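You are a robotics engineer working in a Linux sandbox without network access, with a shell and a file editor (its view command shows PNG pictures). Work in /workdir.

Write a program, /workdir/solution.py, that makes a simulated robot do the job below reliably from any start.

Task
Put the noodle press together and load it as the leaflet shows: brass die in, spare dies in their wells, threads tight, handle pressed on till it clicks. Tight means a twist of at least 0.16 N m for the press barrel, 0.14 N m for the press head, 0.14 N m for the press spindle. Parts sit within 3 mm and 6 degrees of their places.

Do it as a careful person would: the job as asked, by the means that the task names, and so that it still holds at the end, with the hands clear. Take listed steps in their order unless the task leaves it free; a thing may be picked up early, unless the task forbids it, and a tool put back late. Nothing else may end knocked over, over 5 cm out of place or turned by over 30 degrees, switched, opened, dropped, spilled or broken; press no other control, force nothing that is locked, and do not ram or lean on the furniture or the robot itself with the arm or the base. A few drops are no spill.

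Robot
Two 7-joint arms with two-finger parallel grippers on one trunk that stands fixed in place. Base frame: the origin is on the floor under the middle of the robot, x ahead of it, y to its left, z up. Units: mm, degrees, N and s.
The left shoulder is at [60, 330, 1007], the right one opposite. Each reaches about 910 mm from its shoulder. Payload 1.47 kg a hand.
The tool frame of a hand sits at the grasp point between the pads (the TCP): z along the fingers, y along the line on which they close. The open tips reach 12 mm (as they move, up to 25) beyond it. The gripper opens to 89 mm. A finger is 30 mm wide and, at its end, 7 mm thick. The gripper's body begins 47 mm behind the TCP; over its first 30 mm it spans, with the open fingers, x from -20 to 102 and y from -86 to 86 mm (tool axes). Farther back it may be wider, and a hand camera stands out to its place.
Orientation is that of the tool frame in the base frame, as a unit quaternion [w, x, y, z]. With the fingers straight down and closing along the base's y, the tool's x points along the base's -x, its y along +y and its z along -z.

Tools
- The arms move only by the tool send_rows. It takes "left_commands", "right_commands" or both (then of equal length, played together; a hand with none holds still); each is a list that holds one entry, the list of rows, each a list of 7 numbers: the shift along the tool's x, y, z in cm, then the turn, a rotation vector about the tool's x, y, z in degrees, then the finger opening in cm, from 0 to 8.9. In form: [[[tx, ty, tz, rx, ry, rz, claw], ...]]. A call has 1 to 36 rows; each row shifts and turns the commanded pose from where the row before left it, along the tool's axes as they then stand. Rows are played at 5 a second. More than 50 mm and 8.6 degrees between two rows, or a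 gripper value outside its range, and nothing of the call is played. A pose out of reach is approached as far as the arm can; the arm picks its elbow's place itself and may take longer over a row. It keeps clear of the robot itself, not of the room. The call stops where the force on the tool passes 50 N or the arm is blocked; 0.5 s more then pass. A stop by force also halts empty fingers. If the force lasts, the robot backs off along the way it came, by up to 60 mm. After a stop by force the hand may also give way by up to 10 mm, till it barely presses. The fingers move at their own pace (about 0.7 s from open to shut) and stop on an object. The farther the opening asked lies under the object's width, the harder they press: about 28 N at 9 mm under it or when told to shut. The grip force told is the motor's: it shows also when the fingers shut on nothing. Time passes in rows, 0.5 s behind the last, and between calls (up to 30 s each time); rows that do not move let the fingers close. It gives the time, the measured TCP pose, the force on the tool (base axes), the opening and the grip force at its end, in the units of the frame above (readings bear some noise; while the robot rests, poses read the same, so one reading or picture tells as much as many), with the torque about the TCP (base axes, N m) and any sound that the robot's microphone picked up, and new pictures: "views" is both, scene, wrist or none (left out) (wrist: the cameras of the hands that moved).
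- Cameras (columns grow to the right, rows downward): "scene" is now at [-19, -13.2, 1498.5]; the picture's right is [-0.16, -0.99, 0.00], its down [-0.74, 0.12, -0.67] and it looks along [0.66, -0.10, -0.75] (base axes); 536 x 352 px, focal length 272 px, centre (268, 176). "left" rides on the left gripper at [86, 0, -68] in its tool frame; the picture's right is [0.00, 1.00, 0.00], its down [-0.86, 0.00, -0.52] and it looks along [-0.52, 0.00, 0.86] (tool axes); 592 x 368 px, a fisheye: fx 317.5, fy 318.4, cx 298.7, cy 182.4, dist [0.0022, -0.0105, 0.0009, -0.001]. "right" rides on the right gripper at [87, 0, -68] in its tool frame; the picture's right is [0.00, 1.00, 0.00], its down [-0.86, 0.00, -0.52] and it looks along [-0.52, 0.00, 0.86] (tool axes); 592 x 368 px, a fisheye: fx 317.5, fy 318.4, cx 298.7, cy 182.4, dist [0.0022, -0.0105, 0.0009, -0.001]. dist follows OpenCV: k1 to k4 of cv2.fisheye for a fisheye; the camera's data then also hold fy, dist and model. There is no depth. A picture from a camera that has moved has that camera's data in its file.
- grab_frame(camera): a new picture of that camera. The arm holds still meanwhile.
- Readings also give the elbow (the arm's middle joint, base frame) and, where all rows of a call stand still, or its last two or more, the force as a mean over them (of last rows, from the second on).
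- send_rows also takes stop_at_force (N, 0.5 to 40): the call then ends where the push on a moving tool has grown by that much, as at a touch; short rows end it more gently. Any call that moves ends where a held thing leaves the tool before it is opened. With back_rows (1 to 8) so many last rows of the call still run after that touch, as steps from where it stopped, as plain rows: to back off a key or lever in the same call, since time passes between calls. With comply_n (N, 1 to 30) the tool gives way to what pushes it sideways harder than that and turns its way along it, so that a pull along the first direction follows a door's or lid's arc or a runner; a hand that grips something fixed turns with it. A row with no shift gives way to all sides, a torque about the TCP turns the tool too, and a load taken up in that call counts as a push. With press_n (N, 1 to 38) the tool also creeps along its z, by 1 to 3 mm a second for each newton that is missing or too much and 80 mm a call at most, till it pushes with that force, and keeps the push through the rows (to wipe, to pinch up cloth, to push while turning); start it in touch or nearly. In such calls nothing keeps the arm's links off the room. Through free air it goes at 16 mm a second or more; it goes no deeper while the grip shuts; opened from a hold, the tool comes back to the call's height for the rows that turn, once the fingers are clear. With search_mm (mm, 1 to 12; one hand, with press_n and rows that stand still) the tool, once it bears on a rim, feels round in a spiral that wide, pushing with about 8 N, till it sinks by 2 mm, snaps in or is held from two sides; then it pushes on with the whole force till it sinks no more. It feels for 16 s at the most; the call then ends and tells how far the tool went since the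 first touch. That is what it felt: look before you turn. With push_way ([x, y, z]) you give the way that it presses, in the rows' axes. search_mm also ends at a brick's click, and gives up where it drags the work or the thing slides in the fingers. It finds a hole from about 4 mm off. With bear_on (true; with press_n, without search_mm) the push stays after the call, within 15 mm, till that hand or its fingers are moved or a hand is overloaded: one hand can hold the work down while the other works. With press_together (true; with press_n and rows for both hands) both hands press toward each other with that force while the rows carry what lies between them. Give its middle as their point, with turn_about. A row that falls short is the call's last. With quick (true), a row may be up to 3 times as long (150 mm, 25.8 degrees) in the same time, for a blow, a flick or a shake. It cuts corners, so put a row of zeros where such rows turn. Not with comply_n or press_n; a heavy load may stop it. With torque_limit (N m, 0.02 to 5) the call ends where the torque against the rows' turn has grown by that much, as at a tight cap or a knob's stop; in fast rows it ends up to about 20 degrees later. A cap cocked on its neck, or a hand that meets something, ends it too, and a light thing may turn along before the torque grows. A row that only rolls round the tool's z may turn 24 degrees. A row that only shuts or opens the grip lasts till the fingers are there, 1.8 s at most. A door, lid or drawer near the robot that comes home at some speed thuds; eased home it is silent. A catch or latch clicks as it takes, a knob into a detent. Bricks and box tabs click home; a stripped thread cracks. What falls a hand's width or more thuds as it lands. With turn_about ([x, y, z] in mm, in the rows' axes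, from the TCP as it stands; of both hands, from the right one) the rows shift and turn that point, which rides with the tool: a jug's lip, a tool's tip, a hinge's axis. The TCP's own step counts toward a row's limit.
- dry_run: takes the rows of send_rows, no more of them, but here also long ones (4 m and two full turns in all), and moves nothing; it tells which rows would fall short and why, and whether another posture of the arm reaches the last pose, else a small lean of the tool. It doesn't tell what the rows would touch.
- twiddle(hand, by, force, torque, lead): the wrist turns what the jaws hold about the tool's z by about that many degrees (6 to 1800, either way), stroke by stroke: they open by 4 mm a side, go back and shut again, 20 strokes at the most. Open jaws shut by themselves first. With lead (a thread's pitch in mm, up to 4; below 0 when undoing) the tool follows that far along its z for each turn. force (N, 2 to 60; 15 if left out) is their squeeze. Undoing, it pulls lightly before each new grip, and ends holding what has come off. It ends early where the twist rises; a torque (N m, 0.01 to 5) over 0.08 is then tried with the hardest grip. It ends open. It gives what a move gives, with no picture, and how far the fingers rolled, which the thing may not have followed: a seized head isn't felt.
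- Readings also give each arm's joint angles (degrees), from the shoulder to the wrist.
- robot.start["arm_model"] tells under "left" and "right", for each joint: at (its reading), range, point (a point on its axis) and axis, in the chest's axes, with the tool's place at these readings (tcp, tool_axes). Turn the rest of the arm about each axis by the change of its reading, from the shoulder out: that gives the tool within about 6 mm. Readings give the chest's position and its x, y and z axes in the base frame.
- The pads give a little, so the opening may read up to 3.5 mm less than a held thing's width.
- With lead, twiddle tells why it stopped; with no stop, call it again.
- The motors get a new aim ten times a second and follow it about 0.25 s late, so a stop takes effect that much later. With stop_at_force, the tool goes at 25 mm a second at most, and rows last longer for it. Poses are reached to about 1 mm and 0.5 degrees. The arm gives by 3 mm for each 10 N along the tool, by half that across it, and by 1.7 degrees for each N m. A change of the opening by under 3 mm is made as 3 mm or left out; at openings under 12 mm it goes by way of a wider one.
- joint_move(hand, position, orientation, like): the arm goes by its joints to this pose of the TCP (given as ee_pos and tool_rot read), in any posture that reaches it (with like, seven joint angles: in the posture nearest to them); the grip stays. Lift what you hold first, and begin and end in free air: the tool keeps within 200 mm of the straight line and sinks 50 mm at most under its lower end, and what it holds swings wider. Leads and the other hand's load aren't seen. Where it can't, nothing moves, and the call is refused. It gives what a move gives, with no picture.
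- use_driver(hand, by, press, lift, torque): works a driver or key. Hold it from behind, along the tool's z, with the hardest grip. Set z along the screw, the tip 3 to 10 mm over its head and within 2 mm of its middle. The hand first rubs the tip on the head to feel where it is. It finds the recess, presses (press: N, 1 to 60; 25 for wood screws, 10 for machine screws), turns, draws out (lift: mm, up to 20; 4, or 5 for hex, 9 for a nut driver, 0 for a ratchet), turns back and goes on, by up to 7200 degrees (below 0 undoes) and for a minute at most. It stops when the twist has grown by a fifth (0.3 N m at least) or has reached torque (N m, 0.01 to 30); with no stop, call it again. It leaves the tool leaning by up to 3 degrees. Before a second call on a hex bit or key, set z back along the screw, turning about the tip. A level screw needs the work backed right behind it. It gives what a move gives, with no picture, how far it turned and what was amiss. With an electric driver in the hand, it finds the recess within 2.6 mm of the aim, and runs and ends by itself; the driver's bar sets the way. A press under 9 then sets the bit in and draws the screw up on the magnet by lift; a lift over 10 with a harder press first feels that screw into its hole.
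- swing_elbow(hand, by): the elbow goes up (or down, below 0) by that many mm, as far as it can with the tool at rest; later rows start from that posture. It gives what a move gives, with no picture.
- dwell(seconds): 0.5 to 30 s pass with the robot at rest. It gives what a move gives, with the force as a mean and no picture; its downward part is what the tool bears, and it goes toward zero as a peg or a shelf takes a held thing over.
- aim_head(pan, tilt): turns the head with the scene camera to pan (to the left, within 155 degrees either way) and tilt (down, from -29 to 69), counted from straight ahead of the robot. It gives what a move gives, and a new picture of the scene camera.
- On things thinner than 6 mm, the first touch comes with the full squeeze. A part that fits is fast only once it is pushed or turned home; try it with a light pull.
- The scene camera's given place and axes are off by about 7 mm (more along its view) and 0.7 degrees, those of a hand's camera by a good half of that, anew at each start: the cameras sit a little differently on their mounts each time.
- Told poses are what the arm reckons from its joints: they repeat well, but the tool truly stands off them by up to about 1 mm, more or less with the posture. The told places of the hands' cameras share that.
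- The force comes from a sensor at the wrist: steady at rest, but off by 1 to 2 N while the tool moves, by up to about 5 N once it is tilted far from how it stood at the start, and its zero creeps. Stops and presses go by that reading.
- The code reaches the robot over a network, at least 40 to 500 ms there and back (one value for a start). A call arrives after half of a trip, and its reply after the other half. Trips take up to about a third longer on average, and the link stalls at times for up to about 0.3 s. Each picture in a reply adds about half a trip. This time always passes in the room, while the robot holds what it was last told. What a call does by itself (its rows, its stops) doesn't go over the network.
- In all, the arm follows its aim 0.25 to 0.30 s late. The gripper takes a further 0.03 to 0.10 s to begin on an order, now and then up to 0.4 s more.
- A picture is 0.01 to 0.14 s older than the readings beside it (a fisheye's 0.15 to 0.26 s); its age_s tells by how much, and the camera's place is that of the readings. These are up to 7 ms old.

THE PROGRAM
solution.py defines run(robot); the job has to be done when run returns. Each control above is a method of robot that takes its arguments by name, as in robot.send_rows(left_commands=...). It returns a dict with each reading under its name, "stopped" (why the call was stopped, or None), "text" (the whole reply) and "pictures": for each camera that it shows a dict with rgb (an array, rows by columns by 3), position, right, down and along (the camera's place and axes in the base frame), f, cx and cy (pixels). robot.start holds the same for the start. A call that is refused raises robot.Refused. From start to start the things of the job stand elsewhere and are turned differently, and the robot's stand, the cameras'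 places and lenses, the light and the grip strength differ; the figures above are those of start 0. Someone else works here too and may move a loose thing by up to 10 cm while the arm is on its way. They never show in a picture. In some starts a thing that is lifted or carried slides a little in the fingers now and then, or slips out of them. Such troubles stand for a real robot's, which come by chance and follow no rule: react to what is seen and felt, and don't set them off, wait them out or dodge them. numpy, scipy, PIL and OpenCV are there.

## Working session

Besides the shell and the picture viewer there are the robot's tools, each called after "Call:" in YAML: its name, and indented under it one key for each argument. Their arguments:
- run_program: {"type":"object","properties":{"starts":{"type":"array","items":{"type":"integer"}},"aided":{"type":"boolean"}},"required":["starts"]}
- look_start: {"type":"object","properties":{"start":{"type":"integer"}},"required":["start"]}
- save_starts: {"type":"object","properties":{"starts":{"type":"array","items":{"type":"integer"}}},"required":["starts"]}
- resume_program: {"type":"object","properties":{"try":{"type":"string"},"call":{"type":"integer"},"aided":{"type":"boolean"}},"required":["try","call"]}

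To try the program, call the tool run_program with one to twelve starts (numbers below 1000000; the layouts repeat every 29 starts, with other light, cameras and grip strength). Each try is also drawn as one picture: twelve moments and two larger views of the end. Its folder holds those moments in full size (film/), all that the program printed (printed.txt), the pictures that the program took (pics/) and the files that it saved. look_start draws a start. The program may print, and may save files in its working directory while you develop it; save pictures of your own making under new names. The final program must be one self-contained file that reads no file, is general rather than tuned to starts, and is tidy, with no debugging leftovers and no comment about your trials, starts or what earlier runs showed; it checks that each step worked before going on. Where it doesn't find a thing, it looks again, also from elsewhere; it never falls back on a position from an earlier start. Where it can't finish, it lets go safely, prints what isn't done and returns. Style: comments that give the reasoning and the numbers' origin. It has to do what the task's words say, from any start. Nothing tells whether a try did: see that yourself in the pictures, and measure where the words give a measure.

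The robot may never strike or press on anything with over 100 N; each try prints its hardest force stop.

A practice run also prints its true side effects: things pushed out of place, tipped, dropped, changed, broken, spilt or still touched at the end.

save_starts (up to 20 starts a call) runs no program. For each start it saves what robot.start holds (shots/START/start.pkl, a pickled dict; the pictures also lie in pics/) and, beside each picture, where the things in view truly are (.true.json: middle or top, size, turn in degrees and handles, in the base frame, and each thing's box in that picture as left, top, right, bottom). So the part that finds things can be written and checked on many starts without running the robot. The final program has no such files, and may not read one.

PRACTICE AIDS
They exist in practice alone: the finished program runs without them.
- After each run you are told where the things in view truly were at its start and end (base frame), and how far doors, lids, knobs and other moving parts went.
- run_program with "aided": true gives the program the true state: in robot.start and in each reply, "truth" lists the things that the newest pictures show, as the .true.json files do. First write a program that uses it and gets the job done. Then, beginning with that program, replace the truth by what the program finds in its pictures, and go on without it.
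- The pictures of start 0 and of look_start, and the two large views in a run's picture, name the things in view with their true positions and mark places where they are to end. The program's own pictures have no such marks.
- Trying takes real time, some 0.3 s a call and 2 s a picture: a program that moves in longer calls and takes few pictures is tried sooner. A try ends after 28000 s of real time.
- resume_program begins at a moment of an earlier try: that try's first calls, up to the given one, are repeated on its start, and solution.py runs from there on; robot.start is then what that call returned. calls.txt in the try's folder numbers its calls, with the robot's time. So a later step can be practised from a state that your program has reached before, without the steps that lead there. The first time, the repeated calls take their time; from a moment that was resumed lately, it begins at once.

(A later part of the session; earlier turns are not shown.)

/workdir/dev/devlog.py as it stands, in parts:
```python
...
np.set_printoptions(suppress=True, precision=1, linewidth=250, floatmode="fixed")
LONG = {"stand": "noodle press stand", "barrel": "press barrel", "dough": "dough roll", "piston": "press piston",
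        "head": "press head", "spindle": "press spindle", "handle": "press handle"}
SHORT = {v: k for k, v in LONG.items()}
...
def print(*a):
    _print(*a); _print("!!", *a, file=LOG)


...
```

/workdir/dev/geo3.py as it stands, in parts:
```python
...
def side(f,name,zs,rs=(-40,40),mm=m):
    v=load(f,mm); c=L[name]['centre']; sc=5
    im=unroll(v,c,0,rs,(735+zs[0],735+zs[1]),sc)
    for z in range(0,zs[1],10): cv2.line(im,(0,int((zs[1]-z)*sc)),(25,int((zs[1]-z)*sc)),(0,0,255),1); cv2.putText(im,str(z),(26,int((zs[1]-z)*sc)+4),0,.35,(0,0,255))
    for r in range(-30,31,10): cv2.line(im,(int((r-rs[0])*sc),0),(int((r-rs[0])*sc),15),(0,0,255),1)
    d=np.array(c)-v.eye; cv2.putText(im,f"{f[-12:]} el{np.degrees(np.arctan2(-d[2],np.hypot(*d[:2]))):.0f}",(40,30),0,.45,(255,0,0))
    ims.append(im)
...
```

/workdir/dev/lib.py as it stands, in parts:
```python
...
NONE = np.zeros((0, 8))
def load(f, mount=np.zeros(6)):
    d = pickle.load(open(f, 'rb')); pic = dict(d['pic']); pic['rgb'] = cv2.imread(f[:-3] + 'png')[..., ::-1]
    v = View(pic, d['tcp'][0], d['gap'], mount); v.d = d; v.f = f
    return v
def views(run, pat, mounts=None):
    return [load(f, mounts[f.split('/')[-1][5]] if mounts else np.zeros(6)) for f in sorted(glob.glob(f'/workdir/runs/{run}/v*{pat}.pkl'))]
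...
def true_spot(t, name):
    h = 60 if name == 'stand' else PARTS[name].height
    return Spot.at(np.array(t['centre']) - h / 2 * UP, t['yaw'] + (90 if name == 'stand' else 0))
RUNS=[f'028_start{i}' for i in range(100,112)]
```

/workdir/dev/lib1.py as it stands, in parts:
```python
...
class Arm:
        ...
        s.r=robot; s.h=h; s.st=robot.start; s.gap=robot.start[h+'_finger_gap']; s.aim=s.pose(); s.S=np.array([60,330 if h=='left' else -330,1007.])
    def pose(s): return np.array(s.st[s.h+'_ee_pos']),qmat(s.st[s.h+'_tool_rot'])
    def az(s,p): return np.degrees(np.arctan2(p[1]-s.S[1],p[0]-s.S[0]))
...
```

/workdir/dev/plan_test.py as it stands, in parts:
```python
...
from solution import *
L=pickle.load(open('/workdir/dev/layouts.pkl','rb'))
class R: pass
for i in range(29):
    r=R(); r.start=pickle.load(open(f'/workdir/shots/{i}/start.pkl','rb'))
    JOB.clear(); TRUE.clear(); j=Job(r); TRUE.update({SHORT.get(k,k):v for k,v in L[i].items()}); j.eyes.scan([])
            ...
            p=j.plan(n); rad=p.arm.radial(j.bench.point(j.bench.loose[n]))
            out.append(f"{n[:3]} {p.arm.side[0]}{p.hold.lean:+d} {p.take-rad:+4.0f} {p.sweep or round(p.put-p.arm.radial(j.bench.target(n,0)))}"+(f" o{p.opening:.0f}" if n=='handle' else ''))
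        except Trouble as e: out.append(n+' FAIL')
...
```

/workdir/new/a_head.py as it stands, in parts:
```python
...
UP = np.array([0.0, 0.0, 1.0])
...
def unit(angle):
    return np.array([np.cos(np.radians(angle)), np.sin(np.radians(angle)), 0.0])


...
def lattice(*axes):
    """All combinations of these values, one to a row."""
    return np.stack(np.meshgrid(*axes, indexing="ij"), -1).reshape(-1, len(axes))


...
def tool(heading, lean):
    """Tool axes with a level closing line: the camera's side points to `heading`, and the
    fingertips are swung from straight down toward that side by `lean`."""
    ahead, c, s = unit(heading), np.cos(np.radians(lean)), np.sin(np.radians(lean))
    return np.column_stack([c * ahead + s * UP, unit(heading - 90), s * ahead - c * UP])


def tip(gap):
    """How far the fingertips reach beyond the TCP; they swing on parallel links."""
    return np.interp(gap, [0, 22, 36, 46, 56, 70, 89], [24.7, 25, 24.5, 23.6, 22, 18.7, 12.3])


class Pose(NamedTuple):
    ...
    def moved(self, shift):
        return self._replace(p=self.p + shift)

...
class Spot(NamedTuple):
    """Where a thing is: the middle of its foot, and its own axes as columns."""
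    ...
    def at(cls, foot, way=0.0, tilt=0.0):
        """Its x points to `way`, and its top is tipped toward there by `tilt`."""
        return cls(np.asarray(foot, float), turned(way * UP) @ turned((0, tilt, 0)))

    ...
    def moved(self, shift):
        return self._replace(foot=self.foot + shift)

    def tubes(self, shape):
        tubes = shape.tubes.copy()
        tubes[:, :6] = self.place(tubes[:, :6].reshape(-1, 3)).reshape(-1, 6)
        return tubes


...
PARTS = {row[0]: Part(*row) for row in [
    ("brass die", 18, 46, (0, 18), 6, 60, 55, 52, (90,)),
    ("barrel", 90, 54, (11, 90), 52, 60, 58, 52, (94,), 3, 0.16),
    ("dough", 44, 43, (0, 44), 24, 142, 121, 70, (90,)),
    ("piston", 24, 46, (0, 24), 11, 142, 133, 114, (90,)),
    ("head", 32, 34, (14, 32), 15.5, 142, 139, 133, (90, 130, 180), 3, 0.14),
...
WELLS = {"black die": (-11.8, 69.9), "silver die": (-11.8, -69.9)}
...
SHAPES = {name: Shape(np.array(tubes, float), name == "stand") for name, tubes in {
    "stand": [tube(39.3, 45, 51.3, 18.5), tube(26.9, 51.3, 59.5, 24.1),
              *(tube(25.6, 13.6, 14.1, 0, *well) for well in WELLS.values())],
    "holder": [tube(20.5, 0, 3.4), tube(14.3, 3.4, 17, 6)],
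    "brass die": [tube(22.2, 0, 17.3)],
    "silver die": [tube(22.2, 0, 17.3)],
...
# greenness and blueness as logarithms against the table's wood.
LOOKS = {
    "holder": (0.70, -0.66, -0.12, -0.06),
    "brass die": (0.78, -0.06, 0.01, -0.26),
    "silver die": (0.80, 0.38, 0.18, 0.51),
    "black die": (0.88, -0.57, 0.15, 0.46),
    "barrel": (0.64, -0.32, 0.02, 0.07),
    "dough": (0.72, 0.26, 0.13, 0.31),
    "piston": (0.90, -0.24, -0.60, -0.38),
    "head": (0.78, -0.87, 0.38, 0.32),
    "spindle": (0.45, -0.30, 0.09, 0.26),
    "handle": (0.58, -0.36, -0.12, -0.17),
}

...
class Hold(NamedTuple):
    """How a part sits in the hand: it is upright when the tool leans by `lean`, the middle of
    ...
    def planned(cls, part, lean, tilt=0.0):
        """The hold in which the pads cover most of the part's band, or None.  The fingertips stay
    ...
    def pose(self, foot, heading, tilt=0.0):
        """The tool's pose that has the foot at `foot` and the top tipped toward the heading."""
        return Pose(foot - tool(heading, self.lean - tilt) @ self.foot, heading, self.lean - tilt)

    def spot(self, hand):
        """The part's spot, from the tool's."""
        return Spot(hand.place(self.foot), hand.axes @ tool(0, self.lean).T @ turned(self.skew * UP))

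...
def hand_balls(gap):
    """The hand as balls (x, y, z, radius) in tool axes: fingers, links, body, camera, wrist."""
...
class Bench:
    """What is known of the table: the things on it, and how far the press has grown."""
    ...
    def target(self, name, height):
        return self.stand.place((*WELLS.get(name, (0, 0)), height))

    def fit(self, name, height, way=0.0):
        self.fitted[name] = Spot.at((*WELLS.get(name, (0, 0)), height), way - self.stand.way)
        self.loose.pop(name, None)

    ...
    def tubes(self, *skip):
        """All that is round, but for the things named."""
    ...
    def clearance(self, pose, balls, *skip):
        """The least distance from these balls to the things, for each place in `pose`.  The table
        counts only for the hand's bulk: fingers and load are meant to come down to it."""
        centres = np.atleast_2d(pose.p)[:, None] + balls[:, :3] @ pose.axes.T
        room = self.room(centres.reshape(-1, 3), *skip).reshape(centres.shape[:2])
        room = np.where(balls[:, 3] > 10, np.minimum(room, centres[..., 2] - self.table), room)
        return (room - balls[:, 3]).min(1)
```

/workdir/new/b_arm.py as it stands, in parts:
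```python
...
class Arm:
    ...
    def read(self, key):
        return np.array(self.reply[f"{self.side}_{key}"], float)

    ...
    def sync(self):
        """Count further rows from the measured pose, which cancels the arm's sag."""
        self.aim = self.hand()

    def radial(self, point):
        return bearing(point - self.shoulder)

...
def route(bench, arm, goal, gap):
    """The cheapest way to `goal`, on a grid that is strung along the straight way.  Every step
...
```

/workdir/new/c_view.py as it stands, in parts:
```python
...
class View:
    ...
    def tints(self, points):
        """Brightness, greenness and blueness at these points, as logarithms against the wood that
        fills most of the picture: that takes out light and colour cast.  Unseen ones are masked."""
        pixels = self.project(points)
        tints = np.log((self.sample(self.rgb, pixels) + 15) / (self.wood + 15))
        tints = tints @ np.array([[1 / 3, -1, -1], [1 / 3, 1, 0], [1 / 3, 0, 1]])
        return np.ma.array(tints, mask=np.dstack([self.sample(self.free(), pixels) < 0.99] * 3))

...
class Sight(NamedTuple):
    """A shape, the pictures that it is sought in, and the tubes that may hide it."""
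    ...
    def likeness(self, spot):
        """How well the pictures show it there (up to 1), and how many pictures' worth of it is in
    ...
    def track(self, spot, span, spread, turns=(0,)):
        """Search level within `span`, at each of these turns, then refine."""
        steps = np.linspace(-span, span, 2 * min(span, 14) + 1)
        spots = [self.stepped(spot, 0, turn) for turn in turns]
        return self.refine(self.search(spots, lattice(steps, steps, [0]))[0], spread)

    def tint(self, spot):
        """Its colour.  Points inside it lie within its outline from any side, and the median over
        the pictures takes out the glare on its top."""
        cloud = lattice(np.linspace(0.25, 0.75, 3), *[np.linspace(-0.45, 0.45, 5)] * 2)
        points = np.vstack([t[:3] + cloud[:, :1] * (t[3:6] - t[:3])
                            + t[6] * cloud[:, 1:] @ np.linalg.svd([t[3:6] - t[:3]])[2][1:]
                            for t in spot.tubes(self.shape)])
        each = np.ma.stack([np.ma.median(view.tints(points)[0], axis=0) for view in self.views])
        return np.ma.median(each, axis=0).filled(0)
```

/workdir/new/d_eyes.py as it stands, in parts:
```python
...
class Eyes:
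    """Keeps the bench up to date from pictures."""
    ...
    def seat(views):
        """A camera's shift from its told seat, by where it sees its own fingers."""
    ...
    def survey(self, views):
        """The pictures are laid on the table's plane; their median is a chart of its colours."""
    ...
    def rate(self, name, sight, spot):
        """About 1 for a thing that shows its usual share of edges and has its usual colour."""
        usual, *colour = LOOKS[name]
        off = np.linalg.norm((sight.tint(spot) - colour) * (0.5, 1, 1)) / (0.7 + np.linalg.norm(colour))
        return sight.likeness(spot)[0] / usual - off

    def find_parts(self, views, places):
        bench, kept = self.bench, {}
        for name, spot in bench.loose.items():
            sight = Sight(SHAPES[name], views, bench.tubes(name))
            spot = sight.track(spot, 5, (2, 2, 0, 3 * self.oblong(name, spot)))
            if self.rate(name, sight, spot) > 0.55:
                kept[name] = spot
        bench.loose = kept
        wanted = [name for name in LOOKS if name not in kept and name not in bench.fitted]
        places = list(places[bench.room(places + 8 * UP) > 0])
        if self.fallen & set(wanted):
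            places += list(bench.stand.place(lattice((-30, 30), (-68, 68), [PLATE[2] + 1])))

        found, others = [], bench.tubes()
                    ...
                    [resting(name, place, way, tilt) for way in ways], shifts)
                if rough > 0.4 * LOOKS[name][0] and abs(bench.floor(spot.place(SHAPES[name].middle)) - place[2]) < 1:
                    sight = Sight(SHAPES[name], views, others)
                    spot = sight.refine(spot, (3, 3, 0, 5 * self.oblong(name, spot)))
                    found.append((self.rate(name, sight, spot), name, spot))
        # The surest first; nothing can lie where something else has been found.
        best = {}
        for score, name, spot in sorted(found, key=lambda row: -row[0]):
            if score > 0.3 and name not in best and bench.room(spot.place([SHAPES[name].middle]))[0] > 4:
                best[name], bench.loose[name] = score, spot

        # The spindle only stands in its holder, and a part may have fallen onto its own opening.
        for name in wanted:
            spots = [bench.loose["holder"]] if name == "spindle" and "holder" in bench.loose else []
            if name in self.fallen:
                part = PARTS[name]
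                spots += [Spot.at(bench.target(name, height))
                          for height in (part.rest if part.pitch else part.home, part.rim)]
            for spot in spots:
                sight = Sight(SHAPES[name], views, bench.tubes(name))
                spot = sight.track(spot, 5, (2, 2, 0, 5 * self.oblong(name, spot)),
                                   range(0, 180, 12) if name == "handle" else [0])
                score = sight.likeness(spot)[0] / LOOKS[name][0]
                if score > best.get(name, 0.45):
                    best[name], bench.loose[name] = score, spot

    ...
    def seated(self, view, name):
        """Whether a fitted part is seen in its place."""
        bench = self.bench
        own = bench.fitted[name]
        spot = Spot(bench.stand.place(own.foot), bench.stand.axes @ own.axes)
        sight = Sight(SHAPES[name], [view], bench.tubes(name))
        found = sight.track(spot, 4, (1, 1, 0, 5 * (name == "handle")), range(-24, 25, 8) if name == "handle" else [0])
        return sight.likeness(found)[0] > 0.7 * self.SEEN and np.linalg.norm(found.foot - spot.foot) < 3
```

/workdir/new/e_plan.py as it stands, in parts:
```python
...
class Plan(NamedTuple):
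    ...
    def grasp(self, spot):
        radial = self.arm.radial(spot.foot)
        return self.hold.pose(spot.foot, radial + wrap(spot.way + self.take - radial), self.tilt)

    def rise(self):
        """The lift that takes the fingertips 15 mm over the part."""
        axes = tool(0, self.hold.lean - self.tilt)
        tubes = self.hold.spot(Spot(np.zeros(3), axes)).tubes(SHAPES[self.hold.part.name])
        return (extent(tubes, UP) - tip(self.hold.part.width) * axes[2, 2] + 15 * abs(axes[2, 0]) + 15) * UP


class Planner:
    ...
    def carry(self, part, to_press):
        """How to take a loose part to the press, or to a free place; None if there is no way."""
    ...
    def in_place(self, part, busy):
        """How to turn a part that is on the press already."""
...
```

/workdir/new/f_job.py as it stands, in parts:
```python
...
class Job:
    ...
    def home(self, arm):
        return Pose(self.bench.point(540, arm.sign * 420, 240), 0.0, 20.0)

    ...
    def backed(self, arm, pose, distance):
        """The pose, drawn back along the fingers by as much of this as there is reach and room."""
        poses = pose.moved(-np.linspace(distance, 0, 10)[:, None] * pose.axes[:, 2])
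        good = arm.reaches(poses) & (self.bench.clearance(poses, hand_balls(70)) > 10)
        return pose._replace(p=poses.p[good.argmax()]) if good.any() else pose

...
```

View /tmp/m.png

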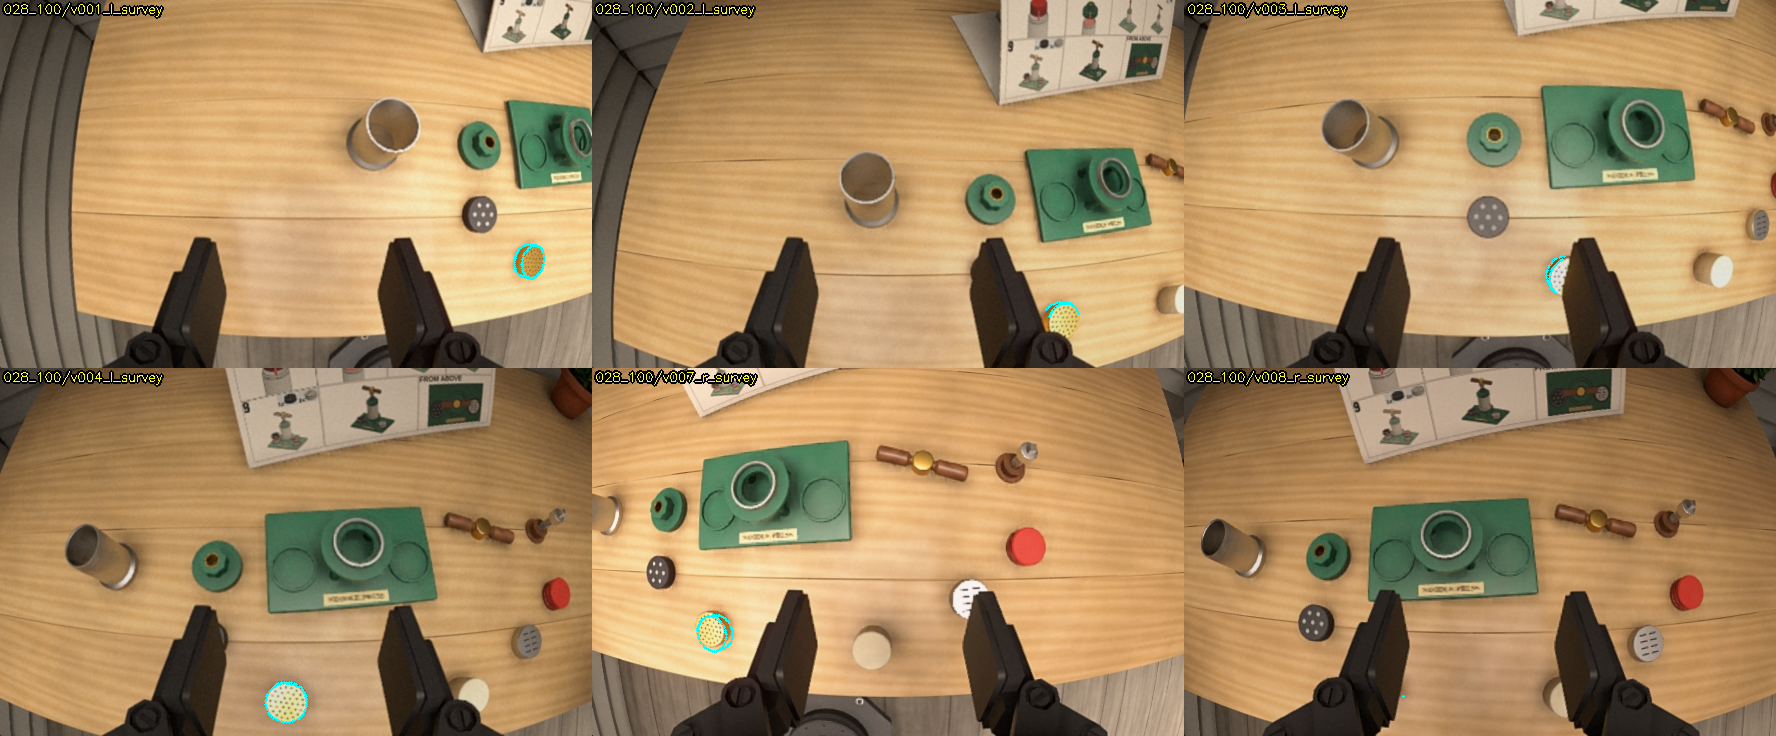

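```bash
cd /workdir/dev; export OMP_NUM_THREADS=1 OPENBLAS_NUM_THREADS=1; cat > t12.py <<'EOF'
from lib import *
M=pickle.load(open('m1.pkl','rb')); M0=pickle.load(open('m0.pkl','rb'))
D={}
for run in RUNS:
    V=views(run,'_survey',{s:M0[run,s] for s in 'lr'}); K=V[-1].d['known']
    for n in LOOKS:
        sp=true_spot(K[n],n) if n!='holder' else Spot.at((765,-365,735))
        S=Sight(SHAPES[n],V,NONE); sp=S.track(sp,5,(3,3,0,3*(n=='handle')))
        cloud = lattice(np.linspace(0.25, 0.75, 3), *[np.linspace(-0.45, 0.45, 5)] * 2)
        pts = np.vstack([t[:3] + cloud[:, :1] * (t[3:6] - t[:3]) + t[6] * cloud[:, 1:] @ np.linalg.svd([t[3:6] - t[:3]])[2][1:] for t in sp.tubes(SHAPES[n])])
        each=np.ma.stack([np.ma.median(v.tints(pts)[0],axis=0) for v in V])
        D[run,n]=(each,S.likeness(sp)[0])
pickle.dump(D,open('/tmp/D.pkl','wb'))
EOF
python3 t12.py; cat > t13.py <<'EOF'
from lib import *
D=pickle.load(open('/tmp/D.pkl','rb'))
def med(e): return np.ma.median(e,axis=0).filled(0)
def dark(k):
    def f(e):
        e=np.ma.compress_rows(e); e=e[np.argsort(e[:,0])]; return np.median(e[:max(1,int(np.ceil(len(e)*k)))],axis=0)
    return f
for nm,f in (('med',med),('half',dark(.5)),('third',dark(.34))):
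    X={n:np.array([f(D[r,n][0]) for r in RUNS]) for n in LOOKS}; R={n:np.median(X[n],0) for n in X}
    print(nm)
    for n in X:
        d={k:np.linalg.norm((X[n]-R[k])*(.5,1,1),axis=1)/(.7+np.linalg.norm(R[k])) for k in R}
        o=min((k for k in R if k!=n),key=lambda k:(d[k]-d[n]).min())
        print(f'  {n:11s}{R[n]} sd{X[n].std(0)} own max {d[n].max():.2f} rival {o} margin {(d[o]-d[n]).min():.2f}  lk {np.median([D[r,n][1] for r in RUNS]):.2f} min {min([D[r,n][1] for r in RUNS]):.2f}')
EOF
python3 t13.py
```

```text
med
  holder     [-0.65 -0.14 -0.09] sd[0.02 0.01 0.03] own max 0.06 rival handle margin 0.07  lk 0.58 min 0.45
  brass die  [-0.05 -0.02 -0.31] sd[0.18 0.05 0.12] own max 0.46 rival dough margin -0.27  lk 0.75 min 0.54
  silver die [0.37 0.18 0.52] sd[0.06 0.02 0.06] own max 0.09 rival dough margin 0.00  lk 0.74 min 0.63
  black die  [-0.57  0.16  0.46] sd[0.1  0.01 0.01] own max 0.06 rival spindle margin 0.08  lk 0.86 min 0.62
  barrel     [-0.31  0.03  0.07] sd[0.03 0.01 0.04] own max 0.06 rival spindle margin 0.10  lk 0.63 min 0.58
  dough      [0.27 0.13 0.31] sd[0.07 0.02 0.05] own max 0.17 rival spindle margin 0.01  lk 0.65 min 0.51
  piston     [-0.22 -0.62 -0.41] sd[0.07 0.08 0.11] own max 0.19 rival holder margin 0.10  lk 0.87 min 0.80
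  head       [-0.88  0.16  0.08] sd[0.1  0.08 0.14] own max 0.19 rival black die margin -0.05  lk 0.75 min 0.60
  spindle    [-0.24  0.1   0.3 ] sd[0.04 0.01 0.03] own max 0.06 rival black die margin 0.07  lk 0.30 min 0.23
  handle     [-0.37 -0.13 -0.17] sd[0.05 0.02 0.04] own max 0.08 rival holder margin 0.03  lk 0.50 min 0.37
half
  holder     [-0.73 -0.17 -0.17] sd[0.06 0.02 0.05] own max 0.07 rival handle margin 0.06  lk 0.58 min 0.45
  brass die  [-0.43 -0.04 -0.33] sd[0.15 0.01 0.01] own max 0.12 rival holder margin 0.06  lk 0.75 min 0.54
  silver die [0.28 0.16 0.47] sd[0.18 0.02 0.05] own max 0.16 rival black die margin 0.03  lk 0.74 min 0.63
  black die  [-0.68  0.16  0.46] sd[0.07 0.01 0.01] own max 0.06 rival spindle margin 0.14  lk 0.86 min 0.62
  barrel     [-0.38  0.03  0.1 ] sd[0.12 0.01 0.04] own max 0.13 rival head margin -0.01  lk 0.63 min 0.58
  dough      [0.17 0.11 0.28] sd[0.1  0.03 0.08] own max 0.28 rival barrel margin -0.14  lk 0.65 min 0.51
  piston     [-0.28 -0.7  -0.51] sd[0.07 0.11 0.14] own max 0.18 rival holder margin 0.12  lk 0.87 min 0.80
  head       [-0.95  0.13  0.05] sd[0.07 0.14 0.2 ] own max 0.36 rival black die margin -0.13  lk 0.75 min 0.60
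  spindle    [-0.36  0.07  0.24] sd[0.05 0.02 0.05] own max 0.09 rival barrel margin -0.05  lk 0.30 min 0.23
  handle     [-0.41 -0.16 -0.2 ] sd[0.05 0.02 0.05] own max 0.07 rival holder margin 0.01  lk 0.50 min 0.37
third
  holder     [-0.73 -0.17 -0.17] sd[0.06 0.02 0.05] own max 0.07 rival handle margin 0.05  lk 0.58 min 0.45
  brass die  [-0.48 -0.04 -0.33] sd[0.12 0.01 0.01] own max 0.11 rival holder margin 0.07  lk 0.75 min 0.54
  silver die [0.27 0.16 0.47] sd[0.18 0.02 0.05] own max 0.15 rival black die margin 0.03  lk 0.74 min 0.63
  black die  [-0.68  0.16  0.46] sd[0.08 0.01 0.02] own max 0.06 rival spindle margin 0.13  lk 0.86 min 0.62
  barrel     [-0.39  0.03  0.1 ] sd[0.12 0.02 0.04] own max 0.12 rival head margin 0.01  lk 0.63 min 0.58
  dough      [0.07 0.09 0.22] sd[0.12 0.03 0.08] own max 0.24 rival barrel margin -0.09  lk 0.65 min 0.51
  piston     [-0.29 -0.7  -0.51] sd[0.07 0.1  0.14] own max 0.18 rival holder margin 0.13  lk 0.87 min 0.80
  head       [-0.95  0.18  0.12] sd[0.08 0.15 0.21] own max 0.32 rival black die margin -0.07  lk 0.75 min 0.60
  spindle    [-0.36  0.07  0.24] sd[0.05 0.02 0.05] own max 0.09 rival barrel margin -0.06  lk 0.30 min 0.23
  handle     [-0.43 -0.16 -0.21] sd[0.04 0.03 0.05] own max 0.07 rival holder margin 0.01  lk 0.50 min 0.37
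```

```bash
cd /workdir/dev; export OMP_NUM_THREADS=1 OPENBLAS_NUM_THREADS=1; python3 - <<'EOF'
s=open('../new/c_view.py').read()
a=s.index("    def tint(self")
s=s[:a]+'''    def tint(self, spot):
        """Its colour, or None.  Points inside it lie within its outline from any side.  Glare
        bleaches the metal parts, so the brighter half of the pictures is left out."""
        cloud = lattice(np.linspace(0.25, 0.75, 3), *[np.linspace(-0.45, 0.45, 5)] * 2)
        points = np.vstack([t[:3] + cloud[:, :1] * (t[3:6] - t[:3])
                            + t[6] * cloud[:, 1:] @ np.linalg.svd([t[3:6] - t[:3]])[2][1:]
                            for t in spot.tubes(self.shape) if np.linalg.norm(t[3:6] - t[:3]) > 3])
        each = [np.ma.compress_rows(view.tints(points)[0])for view in self.views]
        each = sorted(tuple(np.median(tints, axis=0)) for tints in each if len(tints) > 8)
        return np.median(each[:(len(each) + 1) // 2], axis=0) if each else np.zeros(3)
'''
s=s.replace("[0])for view","[0]) for view").replace("Its colour, or None.","Its colour.")
open('../new/c_view.py','w').write(s)
EOF
cat > t12.py <<'EOF'
from lib import *
M0=pickle.load(open('m0.pkl','rb'))
D={n:[] for n in LOOKS}
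for run in RUNS:
    V=views(run,'_survey',{s:M0[run,s] for s in 'lr'}); K=V[-1].d['known']
    b=Bench(); b.stand=true_spot(K['stand'],'stand'); b.loose={n:true_spot(K[n],n) if n!='holder' else Spot.at((765,-365,735)) for n in LOOKS}
    for n in LOOKS:
        S=Sight(SHAPES[n],V,b.tubes(n)); sp=S.track(b.loose[n],5,(3,3,0,3*(n=='handle')))
        D[n].append([S.likeness(sp)[0],*S.tint(sp)])
for n,x in D.items(): print(f'    "{n}": ({", ".join(f"{v:.2f}" for v in np.median(x,0))}),', np.std(x,0), np.min(x,0)[0].round(2))
EOF
python3 t12.py
```

```text
    "holder": (0.65, -0.73, -0.17, -0.17), [0.06 0.06 0.02 0.05] 0.51
    "brass die": (0.75, -0.47, -0.04, -0.33), [0.09 0.14 0.01 0.01] 0.54
    "silver die": (0.75, 0.28, 0.16, 0.47), [0.06 0.19 0.02 0.05] 0.63
    "black die": (0.86, -0.68, 0.16, 0.46), [0.08 0.07 0.01 0.01] 0.62
    "barrel": (0.63, -0.38, 0.03, 0.10), [0.02 0.12 0.01 0.04] 0.58
    "dough": (0.65, 0.17, 0.11, 0.28), [0.07 0.09 0.03 0.07] 0.51
    "piston": (0.87, -0.28, -0.70, -0.51), [0.03 0.06 0.11 0.13] 0.8
    "head": (0.75, -0.70, 0.64, 0.71), [0.07 0.05 0.03 0.03] 0.6
    "spindle": (0.38, -0.36, 0.07, 0.24), [0.04 0.05 0.02 0.05] 0.27
    "handle": (0.50, -0.41, -0.16, -0.20), [0.08 0.05 0.02 0.05] 0.37
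```

```bash
cd /workdir/dev; export OMP_NUM_THREADS=1 OPENBLAS_NUM_THREADS=1; python3 - <<'EOF'
s=open('../new/a_head.py').read()
a=s.index("LOOKS = {"); b=s.index("}",a)
s=s[:a]+'''LOOKS = {
    "holder": (0.65, -0.73, -0.17, -0.17),
    "brass die": (0.75, -0.47, -0.04, -0.33),
    "silver die": (0.75, 0.28, 0.16, 0.47),
    "black die": (0.86, -0.68, 0.16, 0.46),
    "barrel": (0.63, -0.38, 0.03, 0.10),
    "dough": (0.65, 0.17, 0.11, 0.28),
    "piston": (0.87, -0.28, -0.70, -0.51),
    "head": (0.75, -0.70, 0.64, 0.71),
    "spindle": (0.40, -0.36, 0.07, 0.24),
    "handle": (0.55, -0.41, -0.16, -0.20),
'''+s[b:]
open('../new/a_head.py','w').write(s)
s=open('../new/d_eyes.py').read()
s=s.replace('''        found = sight.track(spot, 4, (1, 1, 0, 5 * (name == "handle")), range(-24, 25, 8) if name == "handle" else [0])
''','''        found = sight.track(spot, 4, (1, 1, 0, 0))
''')
open('../new/d_eyes.py','w').write(s)
EOF
cat > t10.py <<'EOF'
from lib import *
for run in RUNS[int(sys.argv[1])::2]:
    t0=time.time(); b=Bench(); E=Eyes(b)
    V={s:views(run,f'_{s}_survey') for s in 'lr'}
    m={s:E.seat(V[s]) for s in 'lr'}; K=V['r'][-1].d['known']; T={n:true_spot(K[n],n).foot for n in PARTS}; T['holder']=np.array([765,-365,735])
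    R=[]; old=E.rate
    def rate(n,s,p):
        r=old(n,s,p); d={k:np.linalg.norm(p.foot-t) for k,t in T.items()}; k=min(d,key=d.get); R.append((n,r,k if d[k]<(9 if k==n else 45) else 'none')); return r
    E.rate=rate
    E.survey(V['l']+V['r'])
    e=[np.linalg.norm(b.loose[n].foot-T[n]) if n in b.loose else 999 for n in T]
    print(run,f'{time.time()-t0:.0f}s max err {max(e):.1f}',' '.join(f"{n[:3]} {max([r for a,r,k in R if a==n==k],default=-1):.2f}/{max([(round(r,2),k[:3]) for a,r,k in R if a==n!=k],default=(0,''))[0]:.2f}{max([(round(r,2),k[:3]) for a,r,k in R if a==n!=k],default=(0,''))[1]}" for n in T if n!='spindle'))
EOF
python3 t10.py 0 > /tmp/o0 2>&1 & python3 t10.py 1 > /tmp/o1 2>&1; wait; cat /tmp/o0 /tmp/o1
cat > t14.py <<'EOF'
from lib import *
L=pickle.load(open('/workdir/dev/layouts.pkl','rb'))
LONG = {"stand": "noodle press stand", "barrel": "press barrel", "dough": "dough roll", "piston": "press piston","head": "press head", "spindle": "press spindle", "handle": "press handle"}
class R: pass
def setup(i):
    r=R(); r.start=pickle.load(open(f'/workdir/shots/{i}/start.pkl','rb')); j=Job(r); b=j.bench; K=L[i]
    b.stand=true_spot(K[LONG['stand']],'stand'); b.loose={n:true_spot(K[LONG.get(n,n)],n) for n in PARTS}; b.loose['holder']=b.loose['spindle']
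    t=K['leaflet']; b.leaflet=Spot.at(np.array([*t['centre'][:2],735])+96.5*unit(t['yaw']+270),t['yaw']+90)
    return j
def put(arm,pose):
    q=Rotation.from_matrix(pose.axes).as_quat(); arm.reply=dict(arm.reply); arm.reply[arm.side+'_ee_pos']=pose.p; arm.reply[arm.side+'_tool_rot']=[q[3],*q[:3]]; arm.sync()
if __name__=='__main__':
  for i in range(int(sys.argv[1]),29,2):
    j=setup(i); b=j.bench; out=[]; tp=tr=0; worst=99
    for a in j.arms: put(a,j.home(a))
    def go(arm,pose,gap):
        global tr,worst
        t0=time.time()
        try:
            ways=route(b,arm,pose,gap)
            balls=np.vstack([hand_balls(arm.hold.part.width), arm.hold.balls()]) if arm.hold else hand_balls(gap)
            worst=min([worst]+[b.clearance(w,balls)[0] for w in ways[1:-1]])
        except Trouble as e: out.append('ROUTE!')
        tr+=time.time()-t0; put(arm,pose); arm.gap=gap
    for n,part in PARTS.items():
        t0=time.time(); p=j.planner.carry(part,True); tp+=time.time()-t0
        if p is None: out.append(n+' FAIL'); b.fit(n,part.home); continue
        arm=p.arm; g=p.grasp(b.loose[n]); s=f"{n[:3]} {arm.side[0]}{p.hold.lean:+d} {g.heading-arm.radial(g.p):+.0f} {p.sweep or round(p.put.heading-arm.radial(p.put.p))}"+(f" o{p.opening:.0f}" if n=='handle' else '')
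        go(arm,j.backed(arm,g.moved(p.rise()),80),p.opening); go(arm,g.moved(p.rise()),p.opening)
        del b.loose[n]; arm.hold=p.hold; put(arm,g.moved(25*UP))
        go(arm,p.hold.pose(b.target(n,part.rim+25)-45*(n not in WELLS)*unit(p.put.heading),p.put.heading),0)
        arm.hold=None; b.fit(n,part.home,p.put.heading-60); put(arm,p.put.moved(p.rise())); arm.gap=part.width+12
        if part.pitch:
            q=j.planner.in_place(part,arm); s+=f">{q.arm.side[0]}{q.hold.lean}/{q.sweep}"
        go(arm,j.home(arm),60); out.append(s)
    print(i,'|'.join(out),f'{tp:.0f}s {tr:.0f}s room {worst:.0f}')
EOF
python3 t14.py 0 > /tmp/o0 2>&1 & python3 t14.py 1 > /tmp/o1 2>&1; wait; cat /tmp/o0 /tmp/o1
```

```text
028_start100 11s max err 7.6 bra 0.59/0.43pis bar 0.91/0.18sil dou 0.50/0.45sil pis 0.86/0.16bra hea 0.75/-0.64pis han 0.63/-0.02non bla 0.67/0.65sil sil 0.81/0.54bla hol -1.00/0.83spi
028_start102 9s max err 2.1 bra 0.98/0.74pis bar 0.89/0.11bla dou 1.01/0.28sil pis 0.87/0.37bra hea 1.02/-0.02bla han 0.98/-0.16non bla 0.98/0.59sil sil 1.01/0.78bla hol -1.00/0.88spi
028_start104 8s max err 1.7 bra 0.99/0.57pis bar 1.00/0.11bla dou 0.91/0.32sil pis 0.98/0.22bra hea 0.91/0.06bla han 0.78/0.00 bla 0.97/0.56sil sil 0.98/0.73bla hol -1.00/0.92spi
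028_start106 9s max err 2.8 bra 1.00/0.67pis bar 0.94/0.10bla dou 0.90/0.35sil pis 0.80/0.39bra hea 0.97/-0.14sil han 0.88/0.00 bla 0.97/0.51sil sil 0.96/0.73bla hol -1.00/0.84spi
028_start108 9s max err 3.3 bra 0.97/0.62pis bar 0.95/0.13bla dou 0.96/0.35sil pis 0.94/0.35bra hea 1.04/0.05bla han 1.05/-0.18non bla 0.99/0.57sil sil 1.02/0.81bla hol -1.00/0.89spi
028_start110 10s max err 3.9 bra 0.73/0.45pis bar 0.93/0.14dou dou 0.75/0.39sil pis 0.81/0.10bra hea 0.74/-0.68pis han 0.61/0.00 bla 0.87/0.57sil sil 0.69/0.59bla hol -1.00/0.64spi
028_start101 10s max err 1.9 bra 1.01/0.71pis bar 0.96/0.13bla dou 1.08/0.34sil pis 0.82/0.42bra hea 1.02/0.08bla han 0.94/-0.17non bla 1.02/0.58sil sil 0.98/0.78bla hol -1.00/0.94spi
028_start103 10s max err 2.3 bra 0.97/0.76pis bar 0.96/0.17bla dou 1.01/0.36sil pis 0.79/0.24bra hea 1.00/0.04bla han 0.64/0.00 bla 1.00/0.51sil sil 0.88/0.74bla hol -1.00/0.70spi
028_start105 10s max err 3.1 bra 0.86/0.60pis bar 0.85/0.15bla dou 0.87/0.48sil pis 0.96/0.19bra hea 0.94/-0.01bla han 0.86/-0.15non bla 0.96/0.54sil sil 0.90/0.75bla hol -1.00/0.72spi
028_start107 11s max err 2.3 bra 0.90/0.63pis bar 0.96/0.11bla dou 1.03/0.38sil pis 1.02/0.27bra hea 1.03/0.03bla han 0.97/-0.43non bla 1.00/0.55sil sil 0.92/0.77bla hol -1.00/0.91spi
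028_start109 9s max err 1.6 bra 1.03/0.54pis bar 0.94/0.16bla dou 1.10/0.31sil pis 0.99/0.35bra hea 1.02/0.06bla han 1.03/0.00 bla 1.00/0.53sil sil 0.96/0.81bla hol -1.00/0.92spi
028_start111 11s max err 4.6 bra 0.74/0.46pis bar 0.92/0.28bla dou 0.78/0.31sil pis 0.87/0.25bra hea 0.78/0.01bla han 0.44/-0.52non bla 0.83/0.54sil sil 0.81/0.60bla hol -1.00/0.74spi
Traceback (most recent call last):
  File "/workdir/dev/t14.py", line 14, in <module>
    j=setup(i); b=j.bench; out=[]; tp=tr=0; worst=99
  File "/workdir/dev/t14.py", line 8, in setup
    t=K['leaflet']; b.leaflet=Spot.at(np.array([*t['centre'][:2],735])+96.5*unit(t['yaw']+270),t['yaw']+90)
      ~^^^^^^^^^^^
KeyError: 'leaflet'
Traceback (most recent call last):
  File "/workdir/dev/t14.py", line 14, in <module>
    j=setup(i); b=j.bench; out=[]; tp=tr=0; worst=99
  File "/workdir/dev/t14.py", line 8, in setup
    t=K['leaflet']; b.leaflet=Spot.at(np.array([*t['centre'][:2],735])+96.5*unit(t['yaw']+270),t['yaw']+90)
      ~^^^^^^^^^^^
KeyError: 'leaflet'
```

```bash
cd /workdir/dev; export OMP_NUM_THREADS=1 OPENBLAS_NUM_THREADS=1; python3 - <<'EOF'
s=open('../new/d_eyes.py').read()
s=s.replace("return sight.likeness(spot)[0] / usual - off","return min(sight.likeness(spot)[0] / usual, 1) - 1.4 * off")
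s=s.replace("if score > 0.3 and name not in best","if score > 0.2 and name not in best").replace("spot) > 0.55:","spot) > 0.5:").replace("best.get(name, 0.45)","best.get(name, 0.4)")
open('../new/d_eyes.py','w').write(s)
s=open('t14.py').read()
s=s.replace("t=K['leaflet']; b.leaflet=Spot.at(np.array([*t['centre'][:2],735])+96.5*unit(t['yaw']+270),t['yaw']+90)","b.leaflet=Spot.at((max(K[LONG['handle']]['centre'][0]+45,K[LONG['head']]['centre'][0]+45,b.stand.foot[0]+130),-80,735),0)")
open('t14.py','w').write(s)
EOF
python3 t14.py 0 > /tmp/o0 2>&1 & python3 t14.py 1 > /tmp/o1 2>&1; wait; cat /tmp/o0 /tmp/o1; python3 - <<'EOF'
from lib import *
for n in PARTS:
    for l in (16,25,40):
        p=PARTS[n]; h=Hold.planned(p,l); s=np.sin(np.radians(l))
        ac=-np.clip((min(p.height-p.low,30)/2+9)*s,-9,9)*(n!='spindle'); ht=p.low+(15-abs(ac))*abs(s)
        print(n,l,h.foot[[0,2]],(np.array([ac,0,tip(p.width)])-ht*tool(0,l)[2])[[0,2]],end=' | ')
    print()
for l in (44,50,56,-25,-30): print(l,Hold.planned(PARTS['spindle'],l,84*np.sign(l)))
EOF
```

```text
0 bra l+19 +1 0|bar l+25 +2 80>r10/120|dou r+10 +1 0|pis r+10 +0 0|hea l+28 -3 80>r16/120|spi r+16 +3 80>r22/120|han r+22 +69 110 o46|bla l-22 +123 118|sil r-22 -104 -105 1s 2s room 19
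2 bra l+10 -5 0|bar l+16 +3 100>l16/100|dou r+10 +5 0|pis r+10 -1 0|hea l+16 +2 80>r10/120|spi r+10 +3 120>r10/120|han r+10 +78 110 o46|bla l-22 +120 124|sil r-22 -98 -101 1s 2s room 20
4 bra l+10 +1 0|bar l+16 +0 100>l16/100|dou r+10 +3 0|pis r+10 +1 0|hea l+16 +2 80>r10/120|spi r+10 +3 120>r10/120|han r+10 -78 110 o46|bla l-22 +127 122|sil r-22 -104 -103 1s 2s room 21
6 bra r+10 +3 0|bar l+28 +3 80>r16/100|dou r+13 -4 0|pis r+13 -1 0|hea l+31 -0 80>r25/120|spi r+22 +3 80>r25/100|han r+31 +89 110 o46|bla l-22 +115 115|sil r-22 -105 -108 2s 2s room 20
8 bra l+19 +2 0|bar l+25 -2 80>r10/120|dou r+10 +1 0|pis r+10 +2 0|hea l+28 -5 80>r16/120|spi r+16 +3 100>r16/100|han r+22 +83 110 o46|bla l-22 +114 113|sil r-22 -106 -110 1s 2s room 21
10 bra l+13 +11 0|bar l+16 +4 80>r10/120|dou r+10 -5 0|pis r+10 +4 0|hea l+19 -2 80>r10/120|spi r+16 +3 120>r16/120|han r+16 +59 110 o46|bla l-22 +137 138|sil r-22 -90 -88 1s 2s room 21
12 bra l+10 -4 0|bar l+16 -5 100>l19/120|dou r+10 +5 0|pis r+10 +3 0|hea l+16 -3 80>r10/120|spi r+13 +3 120>r13/120|han r+13 +66 110 o46|bla l-22 +130 128|sil r-22 -102 -98 1s 2s room 21
14 bra l+10 -7 0|bar l+25 +3 120>l16/120|dou r+10 -2 0|pis r+10 +2 0|hea l+16 +4 100>l16/100|spi r+10 +3 120>r10/120|han r+19 -63 110 o73|bla l-22 +105 104|sil r-22 -121 -122 2s 2s room 23
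16 bra l+10 +3 0|bar l+13 -3 100>l19/120|dou r+10 -4 0|pis r+10 -2 0|hea l+16 +0 80>r10/120|spi r+16 +3 120>r16/120|han r+19 +56 110 o73|bla l-22 +110 114|sil r-22 -110 -112 2s 2s room 20
18 bra l+10 +4 0|bar l+37 -16 120>l10/120|dou r+10 -2 0|pis r+10 -2 0|hea l+16 -0 120>l16/120|spi r+10 +3 120>r10/120|han r+10 -91 110 o46|bla l-22 +111 110|sil r-22 -118 -116 1s 2s room 24
20 bra l+13 +4 0|bar l+43 -33 120>r10/120|dou r+10 +3 0|pis r+10 -2 0|hea l+22 -3 80>r13/120|spi r+13 +3 100>r19/120|han r+19 -77 110 o55|bla l-22 +117 121|sil r-22 -99 -104 2s 2s room 19
22 bra l+13 +3 0|bar l+16 +1 80>r10/120|dou r+10 -4 0|pis r+10 +5 0|hea l+22 +2 80>r10/120|spi r+10 +3 120>r10/120|han r+13 -66 110 o46|bla l-22 +119 120|sil r-22 -105 -105 1s 2s room 20
24 bra l+10 -4 0|bar l+25 +5 120>l10/120|dou r+10 -4 0|pis r+10 +3 0|hea l+16 -9 120>l16/120|spi r+10 +3 120>r10/120|han r+10 -87 110 o46|bla l-22 +120 116|sil r-22 -109 -111 1s 2s room 24
26 bra l+19 -5 0|bar l+28 -0 80>r22/120|dou r+13 -2 0|pis r+13 +2 0|hea l+31 -0 80>r22/100|spi r+22 +3 80>r25/100|han r+31 -75 110 o46|bla l-22 +117 121|sil r-22 -102 -102 2s 2s room 21
28 bra l+10 +0 0|bar l+16 -1 80>r10/120|dou r+10 -3 0|pis r+10 +3 0|hea l+28 +1 100>r10/120|spi r+16 +3 120>r16/120|han r+31 +43 110 o82|bla l-22 +117 116|sil r-22 -72 -109 1s 2s room 21
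1 bra l+10 +0 0|bar l+37 -17 120>l16/120|dou r+10 +3 0|pis r+10 +4 0|hea l+16 +4 100>l16/100|spi r+10 +3 120>r10/120|han r+13 +70 110 o46|bla l-22 +127 125|sil r-22 -100 -101 1s 2s room 22
3 bra l+10 -1 0|bar l+16 -4 100>l16/100|dou r+10 -7 0|pis r+10 +5 0|hea l+22 -4 100>r10/120|spi r+10 +3 120>r10/120|han r+13 +88 110 o46|bla l-22 +114 111|sil r-22 -117 -114 1s 2s room 23
5 bra l+16 -4 0|bar l+22 -1 80>r10/120|dou r+10 -4 0|pis r+10 +1 0|hea l+25 -0 80>r16/120|spi r+16 +3 80>r22/120|han r+22 +78 110 o46|bla l-22 +128 125|sil r-22 -103 -99 1s 2s room 21
7 bra l+19 +5 0|bar l+25 +1 80>r16/120|dou r+10 -3 0|pis r+10 -1 0|hea l+28 +2 80>r16/100|spi r+19 +3 80>r22/100|han r+25 -67 110 o46|bla l-22 +134 129|sil r-22 -97 -94 1s 2s room 22
9 bra l+16 -4 0|bar l+22 -5 80>r13/120|dou r+10 +5 0|pis r+10 +4 0|hea l+25 -2 80>r19/120|spi r+16 +3 80>r19/100|han r+25 -74 110 o46|bla l-22 +124 125|sil r-22 -102 -99 1s 2s room 23
11 bra l+10 -1 0|bar l+13 +4 100>l19/120|dou r+10 -2 0|pis r+10 +0 0|hea l+16 -2 80>l22/120|spi r+10 +3 120>r10/120|han r+28 -58 110 o55|bla l-22 +128 128|sil r-22 -103 -98 1s 2s room 22
13 bra l+19 -5 0|bar l+25 +3 80>r10/120|dou r+10 -3 0|pis r+10 +1 0|hea l+28 +3 80>r16/120|spi r+16 +3 100>r16/100|han r+22 +70 110 o46|bla l-22 +120 120|sil r-22 -106 -104 1s 2s room 22
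15 bra r+13 +3 0|bar l+25 -1 80>r19/100|dou r+16 +2 0|pis r+16 +5 0|hea l+28 +4 80>l28/80|spi r+25 +3 80>r28/100|han r+34 +74 110 o46|bla l-22 +112 115|sil r-22 -105 -107 2s 2s room 22
17 bra l+10 -3 0|bar l+13 +5 120>l13/120|dou r+10 +0 0|pis r+10 -1 0|hea l+16 +3 100>l19/120|spi r+10 +3 120>r10/120|han r+19 +54 110 o46|bla l-22 +113 109|sil r-22 -118 -118 1s 2s room 23
19 bra l+10 +1 0|bar l+13 -3 100>l19/120|dou r+10 -2 0|pis r+10 +4 0|hea l+16 -4 80>l22/120|spi r+10 +3 120>r10/120|han r+10 -80 110 o46|bla l-22 +97 102|sil r-22 -130 -135 1s 2s room 22
21 bra r+16 -1 0|bar l+34 -2 80>r19/80|dou r+19 +0 0|pis r+19 -3 0|hea r+22 +4 80>r22/80|spi r+28 +3 80>r31/100|han r+37 -88 110 o46|bla l-22 +126 130|sil r-22 -121 -122 2s 2s room 17
23 bra l+13 +0 0|bar l+19 +5 80>r10/120|dou r+10 +4 0|pis r+10 -3 0|hea l+22 +0 80>r13/120|spi r+16 +3 100>r16/100|han r+19 -80 110 o46|bla l-22 +131 130|sil r-22 -95 -95 1s 2s room 20
25 bra l+13 -2 0|bar l+19 -2 80>r10/120|dou r+10 -2 0|pis r+10 +0 0|hea l+22 -3 80>r13/120|spi r+16 +3 100>r19/120|han r+52 +45 110 o82|bla l-22 +116 113|sil r-22 -108 -112 2s 2s room 20
27 bra l+10 -5 0|bar l+16 -5 100>l16/100|dou r+10 +5 0|pis r+10 -1 0|hea l+28 -4 120>r10/120|spi r+10 +3 120>r10/120|han r+31 +38 110 o73|bla l-22 +135 138|sil r-22 -88 -88 2s 2s room 20
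brass die 16 [-11.98  30.75] [-6.61 32.25] | brass die 25 [-15.3   30.26] [-10.42  32.36] | brass die 40 [-18.79  28.49] [-15.34  31.15] | 
barrel 16 [-20.42  74.86] [-21.59  74.53] | barrel 25 [-31.34  72.09] [-32.05  71.75] | barrel 40 [-48.46  62.51] [-44.9   65.11] | 
dough 16 [-14.56  49.02] [-12.59  49.53] | dough 25 [-20.8   47.81] [-19.42  48.29] | dough 40 [-30.14  42.72] [-26.91  45.21] | 
piston 16 [-13.31  35.64] [-8.12 37.02] | piston 25 [-17.07  34.98] [-12.71  36.81] | piston 40 [-22.21  32.29] [-18.55  34.98] | 
head 16 [-13.34  41.18] [-9.81 42.19] | head 25 [-17.72  40.42] [-15.22  41.57] | head 40 [-24.78  36.69] [-21.44  39.4 ] | 
spindle 16 [-17.07  66.31] [-12.17  67.42] | spindle 25 [-26.88  63.71] [-19.58  67.  ] | spindle 40 [-39.82  56.78] [-31.91  63.03] | 
handle 16 [-8.26 29.97] [-6.42 30.44] | handle 25 [-12.73  29.42] [-10.02  30.49] | handle 40 [-16.93  27.52] [-13.41  30.11] | 
black die 16 [-11.98  30.75] [-6.61 32.25] | black die 25 [-15.3   30.26] [-10.42  32.36] | black die 40 [-18.79  28.49] [-15.34  31.15] | 
silver die 16 [-11.98  30.75] [-6.61 32.25] | silver die 25 [-15.3   30.26] [-10.42  32.36] | silver die 40 [-18.79  28.49] [-15.34  31.15] | 
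44 Hold(part=Part(name='spindle', height=76, width=22, band=(49, 64), low=40, rim=166, rest=158, home=138, lies=(84,), pitch=4, tight=0.14), lean=44, foot=array([-34.75,   0.  ,  61.64]), skew=0.0)
50 Hold(part=Part(name='spindle', height=76, width=22, band=(49, 64), low=40, rim=166, rest=158, home=138, lies=(84,), pitch=4, tight=0.14), lean=50, foot=array([-40.28,   0.  ,  57.82]), skew=0.0)
56 Hold(part=Part(name='spindle', height=76, width=22, band=(49, 64), low=40, rim=166, rest=158, home=138, lies=(84,), pitch=4, tight=0.14), lean=56, foot=array([-45.34,   0.  ,  52.59]), skew=0.0)
-25 Hold(part=Part(name='spindle', height=76, width=22, band=(49, 64), low=40, rim=166, rest=158, home=138, lies=(84,), pitch=4, tight=0.14), lean=-25, foot=array([15.88,  0.  , 69.21]), skew=0.0)
-30 Hold(part=Part(name='spindle', height=76, width=22, band=(49, 64), low=40, rim=166, rest=158, home=138, lies=(84,), pitch=4, tight=0.14), lean=-30, foot=array([20.75,  0.  , 67.93]), skew=0.0)
```

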